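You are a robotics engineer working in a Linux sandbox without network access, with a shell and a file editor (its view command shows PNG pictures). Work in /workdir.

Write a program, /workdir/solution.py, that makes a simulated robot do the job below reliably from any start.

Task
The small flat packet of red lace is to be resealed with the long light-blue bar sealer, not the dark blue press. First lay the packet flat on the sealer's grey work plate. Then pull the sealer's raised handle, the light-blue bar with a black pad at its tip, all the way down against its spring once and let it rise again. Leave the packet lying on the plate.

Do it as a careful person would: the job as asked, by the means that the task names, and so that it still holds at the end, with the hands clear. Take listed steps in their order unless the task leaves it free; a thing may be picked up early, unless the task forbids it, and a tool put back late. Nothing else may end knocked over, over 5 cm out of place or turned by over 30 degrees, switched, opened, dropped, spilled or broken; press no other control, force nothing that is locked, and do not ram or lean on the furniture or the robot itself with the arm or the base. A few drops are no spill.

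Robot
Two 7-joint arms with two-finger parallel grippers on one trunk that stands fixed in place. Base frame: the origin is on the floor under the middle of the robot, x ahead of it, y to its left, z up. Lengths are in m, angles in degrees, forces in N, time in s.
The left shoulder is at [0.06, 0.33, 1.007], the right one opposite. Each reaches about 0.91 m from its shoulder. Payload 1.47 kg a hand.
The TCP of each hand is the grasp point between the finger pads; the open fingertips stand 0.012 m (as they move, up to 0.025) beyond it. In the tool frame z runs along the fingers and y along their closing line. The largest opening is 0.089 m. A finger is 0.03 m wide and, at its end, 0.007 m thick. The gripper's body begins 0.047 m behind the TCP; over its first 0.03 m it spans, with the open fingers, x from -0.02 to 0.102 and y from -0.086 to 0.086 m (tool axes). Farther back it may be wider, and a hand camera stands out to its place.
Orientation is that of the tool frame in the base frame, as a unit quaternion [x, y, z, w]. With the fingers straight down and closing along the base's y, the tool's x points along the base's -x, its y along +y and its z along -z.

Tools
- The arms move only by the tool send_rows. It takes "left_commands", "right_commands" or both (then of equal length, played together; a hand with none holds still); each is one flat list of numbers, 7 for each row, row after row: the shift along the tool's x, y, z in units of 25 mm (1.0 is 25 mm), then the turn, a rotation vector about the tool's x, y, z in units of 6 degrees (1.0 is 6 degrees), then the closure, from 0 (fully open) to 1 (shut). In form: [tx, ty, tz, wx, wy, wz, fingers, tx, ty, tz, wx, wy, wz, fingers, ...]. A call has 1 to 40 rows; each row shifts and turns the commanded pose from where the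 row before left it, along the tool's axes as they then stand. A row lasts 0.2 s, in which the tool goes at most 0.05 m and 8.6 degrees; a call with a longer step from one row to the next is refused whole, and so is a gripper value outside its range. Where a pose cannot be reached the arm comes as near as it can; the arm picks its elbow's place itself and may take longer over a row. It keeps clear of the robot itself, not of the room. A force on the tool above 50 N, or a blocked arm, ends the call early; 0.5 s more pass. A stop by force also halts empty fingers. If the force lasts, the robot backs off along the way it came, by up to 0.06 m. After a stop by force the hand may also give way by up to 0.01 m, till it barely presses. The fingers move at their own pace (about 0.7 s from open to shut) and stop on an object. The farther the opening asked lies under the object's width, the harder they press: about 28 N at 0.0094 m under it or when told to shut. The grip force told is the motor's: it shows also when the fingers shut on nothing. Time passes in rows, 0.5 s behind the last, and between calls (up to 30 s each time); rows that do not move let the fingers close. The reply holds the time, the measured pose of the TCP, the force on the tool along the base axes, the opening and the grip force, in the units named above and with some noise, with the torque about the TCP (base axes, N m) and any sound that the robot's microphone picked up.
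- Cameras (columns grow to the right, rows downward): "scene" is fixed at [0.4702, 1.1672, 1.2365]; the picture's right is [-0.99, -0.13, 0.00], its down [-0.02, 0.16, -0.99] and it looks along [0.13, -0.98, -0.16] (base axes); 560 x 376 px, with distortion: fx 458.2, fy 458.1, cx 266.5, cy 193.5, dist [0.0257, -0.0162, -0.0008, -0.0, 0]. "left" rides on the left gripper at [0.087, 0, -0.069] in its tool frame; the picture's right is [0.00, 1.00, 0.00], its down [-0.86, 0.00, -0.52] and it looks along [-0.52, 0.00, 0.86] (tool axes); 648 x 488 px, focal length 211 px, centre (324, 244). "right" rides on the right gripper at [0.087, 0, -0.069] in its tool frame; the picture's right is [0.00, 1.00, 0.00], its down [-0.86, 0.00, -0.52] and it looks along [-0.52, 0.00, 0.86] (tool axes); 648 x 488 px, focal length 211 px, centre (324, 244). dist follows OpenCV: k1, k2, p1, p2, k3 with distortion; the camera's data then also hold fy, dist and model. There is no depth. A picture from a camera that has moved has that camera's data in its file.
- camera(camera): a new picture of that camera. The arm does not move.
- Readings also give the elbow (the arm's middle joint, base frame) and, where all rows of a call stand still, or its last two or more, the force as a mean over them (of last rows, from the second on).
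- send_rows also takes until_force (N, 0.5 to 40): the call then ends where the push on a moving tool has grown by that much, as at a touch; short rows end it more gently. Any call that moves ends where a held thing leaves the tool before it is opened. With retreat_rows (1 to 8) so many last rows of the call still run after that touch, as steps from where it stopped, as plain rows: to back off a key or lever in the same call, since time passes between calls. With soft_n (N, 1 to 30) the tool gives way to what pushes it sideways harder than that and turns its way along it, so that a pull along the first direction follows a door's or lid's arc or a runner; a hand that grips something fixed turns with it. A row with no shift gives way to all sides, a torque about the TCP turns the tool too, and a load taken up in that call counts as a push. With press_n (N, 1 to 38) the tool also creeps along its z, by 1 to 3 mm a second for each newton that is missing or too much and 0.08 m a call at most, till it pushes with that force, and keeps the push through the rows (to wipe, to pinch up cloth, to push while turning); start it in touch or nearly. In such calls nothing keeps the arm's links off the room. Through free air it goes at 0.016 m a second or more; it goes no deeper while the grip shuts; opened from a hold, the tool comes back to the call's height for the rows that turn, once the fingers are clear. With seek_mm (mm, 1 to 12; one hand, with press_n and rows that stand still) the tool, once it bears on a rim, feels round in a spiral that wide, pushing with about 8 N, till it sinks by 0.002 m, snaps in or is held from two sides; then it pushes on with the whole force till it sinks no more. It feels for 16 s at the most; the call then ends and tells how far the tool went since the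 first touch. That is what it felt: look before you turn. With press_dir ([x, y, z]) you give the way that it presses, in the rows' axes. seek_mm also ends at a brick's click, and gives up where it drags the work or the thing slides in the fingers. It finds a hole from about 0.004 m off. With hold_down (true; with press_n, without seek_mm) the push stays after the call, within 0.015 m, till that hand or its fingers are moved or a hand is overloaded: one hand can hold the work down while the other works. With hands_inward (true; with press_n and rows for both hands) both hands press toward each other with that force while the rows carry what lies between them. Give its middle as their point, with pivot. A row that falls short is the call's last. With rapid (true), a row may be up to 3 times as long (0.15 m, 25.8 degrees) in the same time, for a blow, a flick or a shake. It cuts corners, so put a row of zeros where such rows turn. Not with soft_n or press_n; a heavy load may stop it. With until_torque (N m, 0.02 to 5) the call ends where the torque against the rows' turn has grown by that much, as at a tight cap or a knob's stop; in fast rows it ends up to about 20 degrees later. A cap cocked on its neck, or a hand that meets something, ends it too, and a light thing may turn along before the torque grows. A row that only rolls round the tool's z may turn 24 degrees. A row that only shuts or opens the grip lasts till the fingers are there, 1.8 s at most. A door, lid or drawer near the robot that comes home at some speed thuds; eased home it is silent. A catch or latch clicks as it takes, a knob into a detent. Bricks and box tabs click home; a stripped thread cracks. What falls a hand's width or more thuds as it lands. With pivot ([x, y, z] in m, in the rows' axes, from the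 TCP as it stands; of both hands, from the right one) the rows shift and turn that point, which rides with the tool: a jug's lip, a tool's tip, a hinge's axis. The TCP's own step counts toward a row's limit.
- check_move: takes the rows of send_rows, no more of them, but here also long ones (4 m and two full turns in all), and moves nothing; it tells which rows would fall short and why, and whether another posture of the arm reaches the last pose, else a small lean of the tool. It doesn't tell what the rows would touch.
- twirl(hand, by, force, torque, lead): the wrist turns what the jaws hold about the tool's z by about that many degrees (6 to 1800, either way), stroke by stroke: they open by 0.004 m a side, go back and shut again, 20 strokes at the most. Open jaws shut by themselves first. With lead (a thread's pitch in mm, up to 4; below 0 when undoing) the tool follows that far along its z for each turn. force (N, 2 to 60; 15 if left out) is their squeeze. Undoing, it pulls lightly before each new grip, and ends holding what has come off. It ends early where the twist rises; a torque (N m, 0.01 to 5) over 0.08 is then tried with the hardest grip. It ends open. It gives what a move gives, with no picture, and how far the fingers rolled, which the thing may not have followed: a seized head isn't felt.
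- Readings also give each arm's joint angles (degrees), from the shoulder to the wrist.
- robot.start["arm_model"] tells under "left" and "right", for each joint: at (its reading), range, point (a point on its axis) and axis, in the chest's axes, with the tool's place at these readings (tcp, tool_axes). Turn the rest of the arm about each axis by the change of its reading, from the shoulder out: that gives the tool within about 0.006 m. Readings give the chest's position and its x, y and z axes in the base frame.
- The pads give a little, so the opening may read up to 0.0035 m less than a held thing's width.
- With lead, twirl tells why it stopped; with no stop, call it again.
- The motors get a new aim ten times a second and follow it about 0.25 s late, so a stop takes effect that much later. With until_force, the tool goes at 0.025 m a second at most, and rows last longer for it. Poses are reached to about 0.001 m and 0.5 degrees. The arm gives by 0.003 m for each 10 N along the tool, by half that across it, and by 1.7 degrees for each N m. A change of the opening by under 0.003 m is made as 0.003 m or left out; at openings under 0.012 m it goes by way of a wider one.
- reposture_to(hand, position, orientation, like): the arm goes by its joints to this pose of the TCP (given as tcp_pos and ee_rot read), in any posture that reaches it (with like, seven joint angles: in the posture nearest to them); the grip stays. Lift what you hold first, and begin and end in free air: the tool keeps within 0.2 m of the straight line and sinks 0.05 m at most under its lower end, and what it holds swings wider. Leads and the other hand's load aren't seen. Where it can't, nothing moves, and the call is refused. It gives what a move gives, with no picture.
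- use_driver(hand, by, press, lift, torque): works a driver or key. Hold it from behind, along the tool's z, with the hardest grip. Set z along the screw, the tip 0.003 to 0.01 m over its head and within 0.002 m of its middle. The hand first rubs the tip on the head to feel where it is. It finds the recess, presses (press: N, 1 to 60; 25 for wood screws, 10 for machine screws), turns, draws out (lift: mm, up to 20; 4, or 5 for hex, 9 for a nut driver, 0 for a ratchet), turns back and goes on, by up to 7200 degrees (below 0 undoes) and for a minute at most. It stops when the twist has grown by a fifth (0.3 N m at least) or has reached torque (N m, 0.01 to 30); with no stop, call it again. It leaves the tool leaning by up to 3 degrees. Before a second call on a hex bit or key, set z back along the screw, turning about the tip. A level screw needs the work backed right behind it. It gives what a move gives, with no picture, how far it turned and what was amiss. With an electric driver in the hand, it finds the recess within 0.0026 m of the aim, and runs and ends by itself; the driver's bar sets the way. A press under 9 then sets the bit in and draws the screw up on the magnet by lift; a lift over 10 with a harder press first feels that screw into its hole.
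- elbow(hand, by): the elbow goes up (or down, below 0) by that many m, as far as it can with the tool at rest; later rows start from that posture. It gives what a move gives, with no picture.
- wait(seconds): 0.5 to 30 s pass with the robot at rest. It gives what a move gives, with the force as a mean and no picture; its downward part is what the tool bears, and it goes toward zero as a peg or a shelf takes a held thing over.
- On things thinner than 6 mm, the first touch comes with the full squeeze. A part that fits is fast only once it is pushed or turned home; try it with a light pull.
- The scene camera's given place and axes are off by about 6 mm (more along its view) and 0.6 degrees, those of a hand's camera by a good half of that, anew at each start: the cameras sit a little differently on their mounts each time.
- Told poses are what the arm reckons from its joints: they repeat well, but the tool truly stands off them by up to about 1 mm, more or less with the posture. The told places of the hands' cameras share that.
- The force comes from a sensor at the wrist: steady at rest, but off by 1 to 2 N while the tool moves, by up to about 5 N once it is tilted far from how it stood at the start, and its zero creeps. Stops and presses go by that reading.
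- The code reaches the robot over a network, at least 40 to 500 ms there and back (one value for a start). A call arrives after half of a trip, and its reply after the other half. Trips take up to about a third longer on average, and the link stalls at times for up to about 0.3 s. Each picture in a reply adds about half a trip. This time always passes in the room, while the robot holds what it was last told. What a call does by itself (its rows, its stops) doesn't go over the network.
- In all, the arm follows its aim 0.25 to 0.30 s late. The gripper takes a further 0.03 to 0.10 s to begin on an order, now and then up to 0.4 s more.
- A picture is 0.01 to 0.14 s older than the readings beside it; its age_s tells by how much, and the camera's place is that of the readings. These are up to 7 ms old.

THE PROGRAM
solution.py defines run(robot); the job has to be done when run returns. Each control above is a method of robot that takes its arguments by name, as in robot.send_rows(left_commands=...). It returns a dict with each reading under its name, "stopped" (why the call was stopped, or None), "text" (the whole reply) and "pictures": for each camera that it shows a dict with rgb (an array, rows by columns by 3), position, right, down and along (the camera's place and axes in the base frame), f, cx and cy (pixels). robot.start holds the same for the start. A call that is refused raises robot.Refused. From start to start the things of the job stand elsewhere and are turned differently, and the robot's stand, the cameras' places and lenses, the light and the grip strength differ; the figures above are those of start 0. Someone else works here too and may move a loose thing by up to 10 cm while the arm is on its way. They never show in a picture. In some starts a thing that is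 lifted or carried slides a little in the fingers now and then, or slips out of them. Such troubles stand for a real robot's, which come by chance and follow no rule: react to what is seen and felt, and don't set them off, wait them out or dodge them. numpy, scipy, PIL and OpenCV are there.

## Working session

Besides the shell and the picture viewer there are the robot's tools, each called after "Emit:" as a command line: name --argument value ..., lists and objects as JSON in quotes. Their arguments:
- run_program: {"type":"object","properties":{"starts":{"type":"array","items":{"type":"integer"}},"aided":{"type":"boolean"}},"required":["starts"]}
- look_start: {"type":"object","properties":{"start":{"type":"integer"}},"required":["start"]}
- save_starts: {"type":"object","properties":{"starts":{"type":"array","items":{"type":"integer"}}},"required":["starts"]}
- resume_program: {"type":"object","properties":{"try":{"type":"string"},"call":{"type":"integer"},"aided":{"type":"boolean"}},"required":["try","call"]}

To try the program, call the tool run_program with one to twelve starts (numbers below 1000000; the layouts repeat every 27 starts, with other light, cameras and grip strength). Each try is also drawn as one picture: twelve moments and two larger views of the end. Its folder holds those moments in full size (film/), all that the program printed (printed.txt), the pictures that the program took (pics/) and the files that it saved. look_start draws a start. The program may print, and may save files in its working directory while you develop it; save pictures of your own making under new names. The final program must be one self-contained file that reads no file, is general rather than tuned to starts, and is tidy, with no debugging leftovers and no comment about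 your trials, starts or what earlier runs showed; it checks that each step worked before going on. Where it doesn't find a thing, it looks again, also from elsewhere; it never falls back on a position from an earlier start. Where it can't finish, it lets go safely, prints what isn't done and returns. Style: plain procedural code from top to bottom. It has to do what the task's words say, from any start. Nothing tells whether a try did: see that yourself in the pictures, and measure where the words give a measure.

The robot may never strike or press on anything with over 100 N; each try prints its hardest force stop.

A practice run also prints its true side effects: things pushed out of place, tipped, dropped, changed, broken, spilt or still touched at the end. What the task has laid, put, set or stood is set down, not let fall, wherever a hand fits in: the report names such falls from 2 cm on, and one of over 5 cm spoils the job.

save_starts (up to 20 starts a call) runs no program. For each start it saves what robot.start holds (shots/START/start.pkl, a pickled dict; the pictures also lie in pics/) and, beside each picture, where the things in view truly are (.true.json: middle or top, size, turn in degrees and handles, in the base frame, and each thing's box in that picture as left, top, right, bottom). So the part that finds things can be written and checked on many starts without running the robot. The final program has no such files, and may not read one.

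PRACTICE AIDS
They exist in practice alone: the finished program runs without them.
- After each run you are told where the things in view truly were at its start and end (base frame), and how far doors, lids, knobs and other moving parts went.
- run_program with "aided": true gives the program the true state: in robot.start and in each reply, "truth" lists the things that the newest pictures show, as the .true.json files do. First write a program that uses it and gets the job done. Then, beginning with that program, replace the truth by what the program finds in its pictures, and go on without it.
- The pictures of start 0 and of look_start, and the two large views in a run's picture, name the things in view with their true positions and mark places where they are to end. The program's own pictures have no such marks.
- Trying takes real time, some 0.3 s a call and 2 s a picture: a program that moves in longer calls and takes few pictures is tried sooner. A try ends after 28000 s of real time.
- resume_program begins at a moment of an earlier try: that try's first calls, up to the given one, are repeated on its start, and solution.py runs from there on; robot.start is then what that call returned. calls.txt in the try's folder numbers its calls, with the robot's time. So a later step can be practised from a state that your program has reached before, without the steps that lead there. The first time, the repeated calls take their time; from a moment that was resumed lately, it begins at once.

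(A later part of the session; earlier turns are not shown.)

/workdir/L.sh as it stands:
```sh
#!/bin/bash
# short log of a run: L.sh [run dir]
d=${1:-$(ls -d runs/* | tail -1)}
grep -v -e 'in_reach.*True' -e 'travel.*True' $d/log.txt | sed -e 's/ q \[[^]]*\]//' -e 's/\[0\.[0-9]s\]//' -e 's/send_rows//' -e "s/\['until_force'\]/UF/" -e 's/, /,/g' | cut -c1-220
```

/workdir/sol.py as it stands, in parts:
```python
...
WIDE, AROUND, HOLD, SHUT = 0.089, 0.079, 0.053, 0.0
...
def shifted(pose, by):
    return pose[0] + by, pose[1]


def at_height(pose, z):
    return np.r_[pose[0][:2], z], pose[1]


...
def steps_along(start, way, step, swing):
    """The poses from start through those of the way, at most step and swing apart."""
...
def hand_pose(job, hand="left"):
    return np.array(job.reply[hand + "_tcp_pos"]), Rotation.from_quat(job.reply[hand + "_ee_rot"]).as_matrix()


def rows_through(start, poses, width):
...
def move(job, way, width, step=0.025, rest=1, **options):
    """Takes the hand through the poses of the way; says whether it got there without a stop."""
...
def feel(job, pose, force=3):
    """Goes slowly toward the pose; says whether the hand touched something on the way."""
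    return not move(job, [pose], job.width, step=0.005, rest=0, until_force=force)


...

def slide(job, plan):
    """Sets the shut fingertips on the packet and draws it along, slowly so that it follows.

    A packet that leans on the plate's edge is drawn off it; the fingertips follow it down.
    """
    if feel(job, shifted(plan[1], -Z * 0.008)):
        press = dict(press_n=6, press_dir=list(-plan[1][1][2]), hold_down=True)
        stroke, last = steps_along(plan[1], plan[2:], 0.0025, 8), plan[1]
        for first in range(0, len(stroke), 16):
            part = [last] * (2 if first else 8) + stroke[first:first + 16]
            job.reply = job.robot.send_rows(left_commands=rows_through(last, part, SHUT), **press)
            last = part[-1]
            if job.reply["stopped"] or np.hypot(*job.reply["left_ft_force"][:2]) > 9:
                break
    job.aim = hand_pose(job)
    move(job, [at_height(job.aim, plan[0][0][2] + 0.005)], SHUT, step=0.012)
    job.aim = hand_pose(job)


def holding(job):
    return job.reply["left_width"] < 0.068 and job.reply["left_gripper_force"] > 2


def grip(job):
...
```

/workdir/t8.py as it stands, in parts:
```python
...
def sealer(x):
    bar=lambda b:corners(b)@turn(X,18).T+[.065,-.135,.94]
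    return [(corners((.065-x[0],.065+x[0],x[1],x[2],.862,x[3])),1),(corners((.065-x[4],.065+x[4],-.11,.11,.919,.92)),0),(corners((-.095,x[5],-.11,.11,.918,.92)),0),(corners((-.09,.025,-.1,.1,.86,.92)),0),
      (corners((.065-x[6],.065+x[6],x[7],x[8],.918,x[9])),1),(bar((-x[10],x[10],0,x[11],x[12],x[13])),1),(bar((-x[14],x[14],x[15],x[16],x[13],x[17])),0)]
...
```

```bash
cd /workdir && ls runs/022_start22 runs/022_start22/film; ./L.sh runs/022_start22 | sed -n 20,110p
```

```text
runs/022_start22:
calls.txt
film
film.png
log.txt
pics
printed.txt
solution.py

runs/022_start22/film:
00_0s.png
01_20s.png
02_49s.png
03_71s.png
04_104s.png
05_124s.png
06_157s.png
07_190s.png
08_239s.png
09_285s.png
10_358s.png
11_414s.png
  grip True
t 27.3  n=24  p [0.403,0.3771,0.9632] F [-0.2,0.0,0.1] w 0.0553 g 6   
t 28.3  n=1  p [0.403,0.3771,0.9632] F [-0.2,0.1,0.2] w 0.0788 g 0   
t 29.6  n=3  p [0.4021,0.3769,1.0132] F [-0.1,0.0,0.1] w 0.0788 g 0   
t 32.0  n=9  p [0.3497,0.2967,1.1599] F [0.1,-0.1,0.1] w 0.0788 g 0   
t 33.0  n=1  p [0.3497,0.2967,1.1599] F [0.1,-0.1,0.2] w 0.0888 g 0   
  find_packet at [-0.066,-0.123,0.86] yaw -49 TRUE [-0.073,-0.135,0.907] tilt 47 yaw 35.0 err [7.0,12.0,-42.0] 8.9
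  plan_carry None
  plan_slide[1.3s] ('yaw -16 lean 26 roll 30',[[-0.064,-0.157,0.899],[-0.107,-0.283,0.899]])
t 36.2  n=1  p [0.3497,0.2967,1.1599] F [-0.2,0.0,0.0] w 0.0000 g 22   
t 38.8  n=10  p [0.4141,0.3512,0.9594] F [-0.1,-0.2,0.3] w 0.0000 g 23   
  find_packet at [-0.078,-0.123,0.86] yaw -45 TRUE [-0.073,-0.135,0.907] tilt 47 yaw 35.0 err [-6.0,12.0,-42.0] 13.3
  plan_slide[1.3s] ('yaw -16 lean 26 roll 30',[[-0.074,-0.157,0.899],[-0.105,-0.283,0.899]])
t 41.4  n=2  p [0.4033,0.3512,0.9588] F [0.0,-0.1,0.0] w 0.0000 g 23   
t 43.6  n=14 UF p [0.4031,0.3505,0.933] F [0.0,-0.8,0.7] w 0.0000 g 23  STOP stopped in row 8 (left hand): the force on the tool changed by as much as was asked; the commanded pose now li 
t 49.0  n=24 ['press_n'] p [0.3959,0.3122,0.8959] F [0.2,-0.4,0.3] w 0.0000 g 23   
t 53.2  n=18 ['press_n'] p [0.3887,0.2745,0.8868] F [0.1,3.4,5.8] w 0.0000 g 22   
t 57.5  n=18 ['press_n'] p [0.3817,0.2351,0.8866] F [0.1,4.1,7.2] w 0.0000 g 22   
t 59.3  n=6 ['press_n'] p [0.3793,0.2251,0.8868] F [0.4,1.9,3.7] w 0.0000 g 22   
t 61.6  n=8  p [0.3793,0.2244,0.9628] F [0.3,-0.3,0.1] w 0.0000 g 23   
t 64.2  n=10  p [0.3509,0.2965,1.1601] F [0.0,-0.1,0.2] w 0.0000 g 23   
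t 65.7  n=1  p [0.3509,0.2964,1.1601] F [-0.1,-0.1,0.1] w 0.0888 g 0   
  find_packet at [-0.066,-0.125,0.86] yaw -45 TRUE [-0.073,-0.136,0.907] tilt 46 yaw 35.0 err [7.0,11.0,-42.0] 13.0
  plan_carry None
  plan_slide[1.3s] ('yaw -16 lean 26 roll 30',[[-0.062,-0.159,0.899],[-0.105,-0.283,0.899]])
t 68.8  n=1  p [0.3509,0.2964,1.1601] F [0.0,-0.2,0.2] w 0.0000 g 23   
t 71.4  n=10  p [0.4162,0.3494,0.9596] F [-0.1,-0.4,0.2] w 0.0000 g 23   
  find_packet at [-0.078,-0.123,0.86] yaw -45 TRUE [-0.073,-0.136,0.907] tilt 46 yaw 35.0 err [-5.0,13.0,-42.0] 12.6
  plan_slide[1.3s] ('yaw -16 lean 26 roll 30',[[-0.075,-0.156,0.899],[-0.105,-0.283,0.899]])
t 74.0  n=2  p [0.4027,0.3514,0.9586] F [0.0,-0.1,0.0] w 0.0000 g 22   
t 76.1  n=14 UF p [0.4031,0.351,0.9335] F [-0.9,-0.7,1.4] w 0.0000 g 23  STOP stopped in row 7 (left hand): the force on the tool changed by as much as was asked; the commanded pose now li 
t 81.5  n=24 ['press_n'] p [0.3951,0.3124,0.8968] F [0.2,-0.1,0.3] w 0.0000 g 23   
t 85.7  n=18 ['press_n'] p [0.3891,0.2746,0.8867] F [0.8,3.6,6.7] w 0.0000 g 23   
t 90.0  n=18 ['press_n'] p [0.3816,0.2358,0.8867] F [0.8,4.0,7.6] w 0.0000 g 23   
t 92.0  n=7 ['press_n'] p [0.3791,0.2232,0.8866] F [0.1,2.3,4.1] w 0.0000 g 23   
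t 94.2  n=8  p [0.3786,0.2234,0.9627] F [-0.1,-0.2,0.1] w 0.0000 g 22   
t 96.9  n=10  p [0.3515,0.2956,1.1607] F [-0.2,0.1,0.0] w 0.0000 g 22   
t 98.3  n=1  p [0.3515,0.2955,1.1604] F [-0.1,0.0,0.1] w 0.0888 g 0   
  find_packet at [-0.066,-0.125,0.86] yaw -49 TRUE [-0.073,-0.136,0.907] tilt 46 yaw 36.0 err [7.0,12.0,-42.0] 7.5
  plan_carry None
  plan_slide[1.2s] ('yaw -16 lean 26 roll 30',[[-0.064,-0.159,0.899],[-0.107,-0.283,0.899]])
t 101.4  n=1  p [0.3515,0.2955,1.1605] F [0.0,0.2,0.1] w 0.0000 g 22   
t 104.0  n=10  p [0.4129,0.3488,0.9583] F [0.2,-0.3,0.2] w 0.0000 g 23   
  find_packet None TRUE [-0.073,-0.136,0.907] tilt 46 yaw 36.0
t 106.9  n=10  p [0.3499,0.2943,1.1604] F [0.1,0.1,0.0] w 0.0000 g 23   
t 108.3  n=1  p [0.3499,0.2945,1.1602] F [0.0,0.1,0.0] w 0.0888 g 0   
  find_packet at [-0.067,-0.124,0.86] yaw -47 TRUE [-0.073,-0.136,0.907] tilt 46 yaw 36.0 err [6.0,12.0,-42.0] 9.6
  plan_carry None
  plan_slide[1.3s] ('yaw -16 lean 26 roll 30',[[-0.064,-0.158,0.899],[-0.106,-0.283,0.899]])
t 111.5  n=1  p [0.3499,0.2945,1.1602] F [0.1,0.1,0.1] w 0.0000 g 23   
t 114.2  n=10  p [0.413,0.3513,0.9585] F [0.1,-0.2,0.1] w 0.0000 g 23   
  find_packet at [-0.076,-0.12,0.86] yaw -44 TRUE [-0.073,-0.136,0.907] tilt 46 yaw 36.0 err [-3.0,16.0,-42.0] 12.5
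  plan_slide[1.3s] ('yaw -16 lean 26 roll 30',[[-0.072,-0.154,0.899],[-0.105,-0.283,0.899]])
t 116.7  n=2  p [0.4056,0.3543,0.9592] F [0.0,-0.2,-0.1] w 0.0000 g 23   
t 118.7  n=14 UF p [0.4061,0.3537,0.936] F [-0.5,-0.5,1.1] w 0.0000 g 23  STOP stopped in row 7 (left hand): the force on the tool changed by as much as was asked; the commanded pose now li 
t 124.2  n=24 ['press_n'] p [0.3984,0.3153,0.8993] F [0.0,0.0,0.1] w 0.0000 g 22   
t 128.4  n=18 ['press_n'] p [0.3922,0.2772,0.8865] F [0.0,5.2,8.9] w 0.0000 g 23   
t 132.7  n=18 ['press_n'] p [0.385,0.2391,0.8865] F [0.1,3.8,6.9] w 0.0000 g 23   
t 134.9  n=8 ['press_n'] p [0.3821,0.2242,0.8868] F [0.9,3.7,6.6] w 0.0000 g 23   
t 137.1  n=8  p [0.381,0.2236,0.9632] F [0.1,-0.2,0.0] w 0.0000 g 23   
t 139.8  n=10  p [0.3505,0.295,1.1599] F [0.0,0.2,0.1] w 0.0000 g 22   
t 141.2  n=1  p [0.3505,0.295,1.16] F [0.0,0.0,-0.1] w 0.0888 g 0   
  find_packet at [-0.066,-0.126,0.86] yaw -45 TRUE [-0.075,-0.137,0.907] tilt 46 yaw 36.0 err [8.0,11.0,-42.0] 11.7
  plan_carry None
  plan_slide[1.2s] ('yaw -16 lean 26 roll 30',[[-0.062,-0.16,0.899],[-0.105,-0.283,0.899]])
t 144.3  n=1  p [0.3505,0.295,1.16] F [0.1,0.0,-0.1] w 0.0000 g 22   
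t 146.9  n=10  p [0.4153,0.3494,0.9588] F [0.2,-0.1,-0.1] w 0.0000 g 23   
  find_packet at [-0.079,-0.124,0.86] yaw -43 TRUE [-0.075,-0.137,0.907] tilt 46 yaw 36.0 err [-5.0,13.0,-42.0] 13.4
  plan_slide[1.3s] ('yaw -16 lean 26 roll 30',[[-0.075,-0.157,0.899],[-0.105,-0.283,0.899]])
t 149.5  n=2  p [0.4033,0.3506,0.9593] F [0.1,-0.3,0.0] w 0.0000 g 23   
t 151.7  n=14 UF p [0.4028,0.35,0.9323] F [0.1,-0.3,0.0] w 0.0000 g 22  STOP stopped in row 8 (left hand): the force on the tool changed by as much as was asked; the commanded pose now li 
t 157.1  n=24 ['press_n'] p [0.3961,0.3117,0.8955] F [0.0,-0.1,0.0] w 0.0000 g 22   
t 161.4  n=18 ['press_n'] p [0.3891,0.2733,0.8865] F [0.2,3.0,4.9] w 0.0000 g 22   
t 165.7  n=18 ['press_n'] p [0.3818,0.2348,0.8867] F [-0.5,3.3,6.1] w 0.0000 g 22   
t 167.5  n=6 ['press_n'] p [0.38,0.2253,0.8866] F [0.6,3.7,6.1] w 0.0000 g 22   
t 169.7  n=8  p [0.3799,0.2242,0.9625] F [0.1,0.0,-0.2] w 0.0000 g 22   
t 172.4  n=10  p [0.3508,0.2961,1.1602] F [0.1,-0.1,-0.1] w 0.0000 g 22   
t 173.8  n=1  p [0.3508,0.296,1.1603] F [0.0,0.1,0.0] w 0.0888 g 0   
  find_packet at [-0.069,-0.127,0.86] yaw -49 TRUE [-0.075,-0.137,0.906] tilt 45 yaw 37.0 err [5.0,11.0,-41.0] 6.9
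  plan_carry None
  plan_slide[1.3s] ('yaw -16 lean 26 roll 30',[[-0.067,-0.161,0.899],[-0.107,-0.283,0.899]])
t 177.0  n=1  p [0.3508,0.296,1.1603] F [0.0,0.1,-0.1] w 0.0000 g 23   
t 179.6  n=10  p [0.4112,0.3479,0.9591] F [0.2,-0.1,0.0] w 0.0000 g 22   
  find_packet at [-0.079,-0.125,0.86] yaw -42 TRUE [-0.075,-0.137,0.906] tilt 45 yaw 37.0 err [-6.0,12.0,-41.0] 13.9
  plan_slide[1.4s] ('yaw -16 lean 26 roll 30',[[-0.074,-0.158,0.899],[-0.104,-0.283,0.899]])
t 182.3  n=2  p [0.4034,0.3498,0.9592] F [0.2,-0.1,-0.1] w 0.0000 g 23   
t 184.4  n=14 UF p [0.4034,0.3505,0.9323] F [0.1,-0.2,0.2] w 0.0000 g 23  STOP stopped in row 8 (left hand): the force on the tool changed by as much as was asked; the commanded pose now li 
t 189.9  n=24 ['press_n'] p [0.3957,0.3114,0.8936] F [0.0,-0.1,-0.2] w 0.0000 g 22   
t 194.1  n=18 ['press_n'] p [0.3898,0.2725,0.8865] F [0.0,3.3,5.6] w 0.0000 g 22   
t 198.3  n=18 ['press_n'] p [0.3826,0.2343,0.8864] F [0.6,4.9,8.6] w 0.0000 g 22   
t 200.2  n=6 ['press_n'] p [0.3806,0.2243,0.8865] F [0.0,3.6,6.0] w 0.0000 g 22   
```

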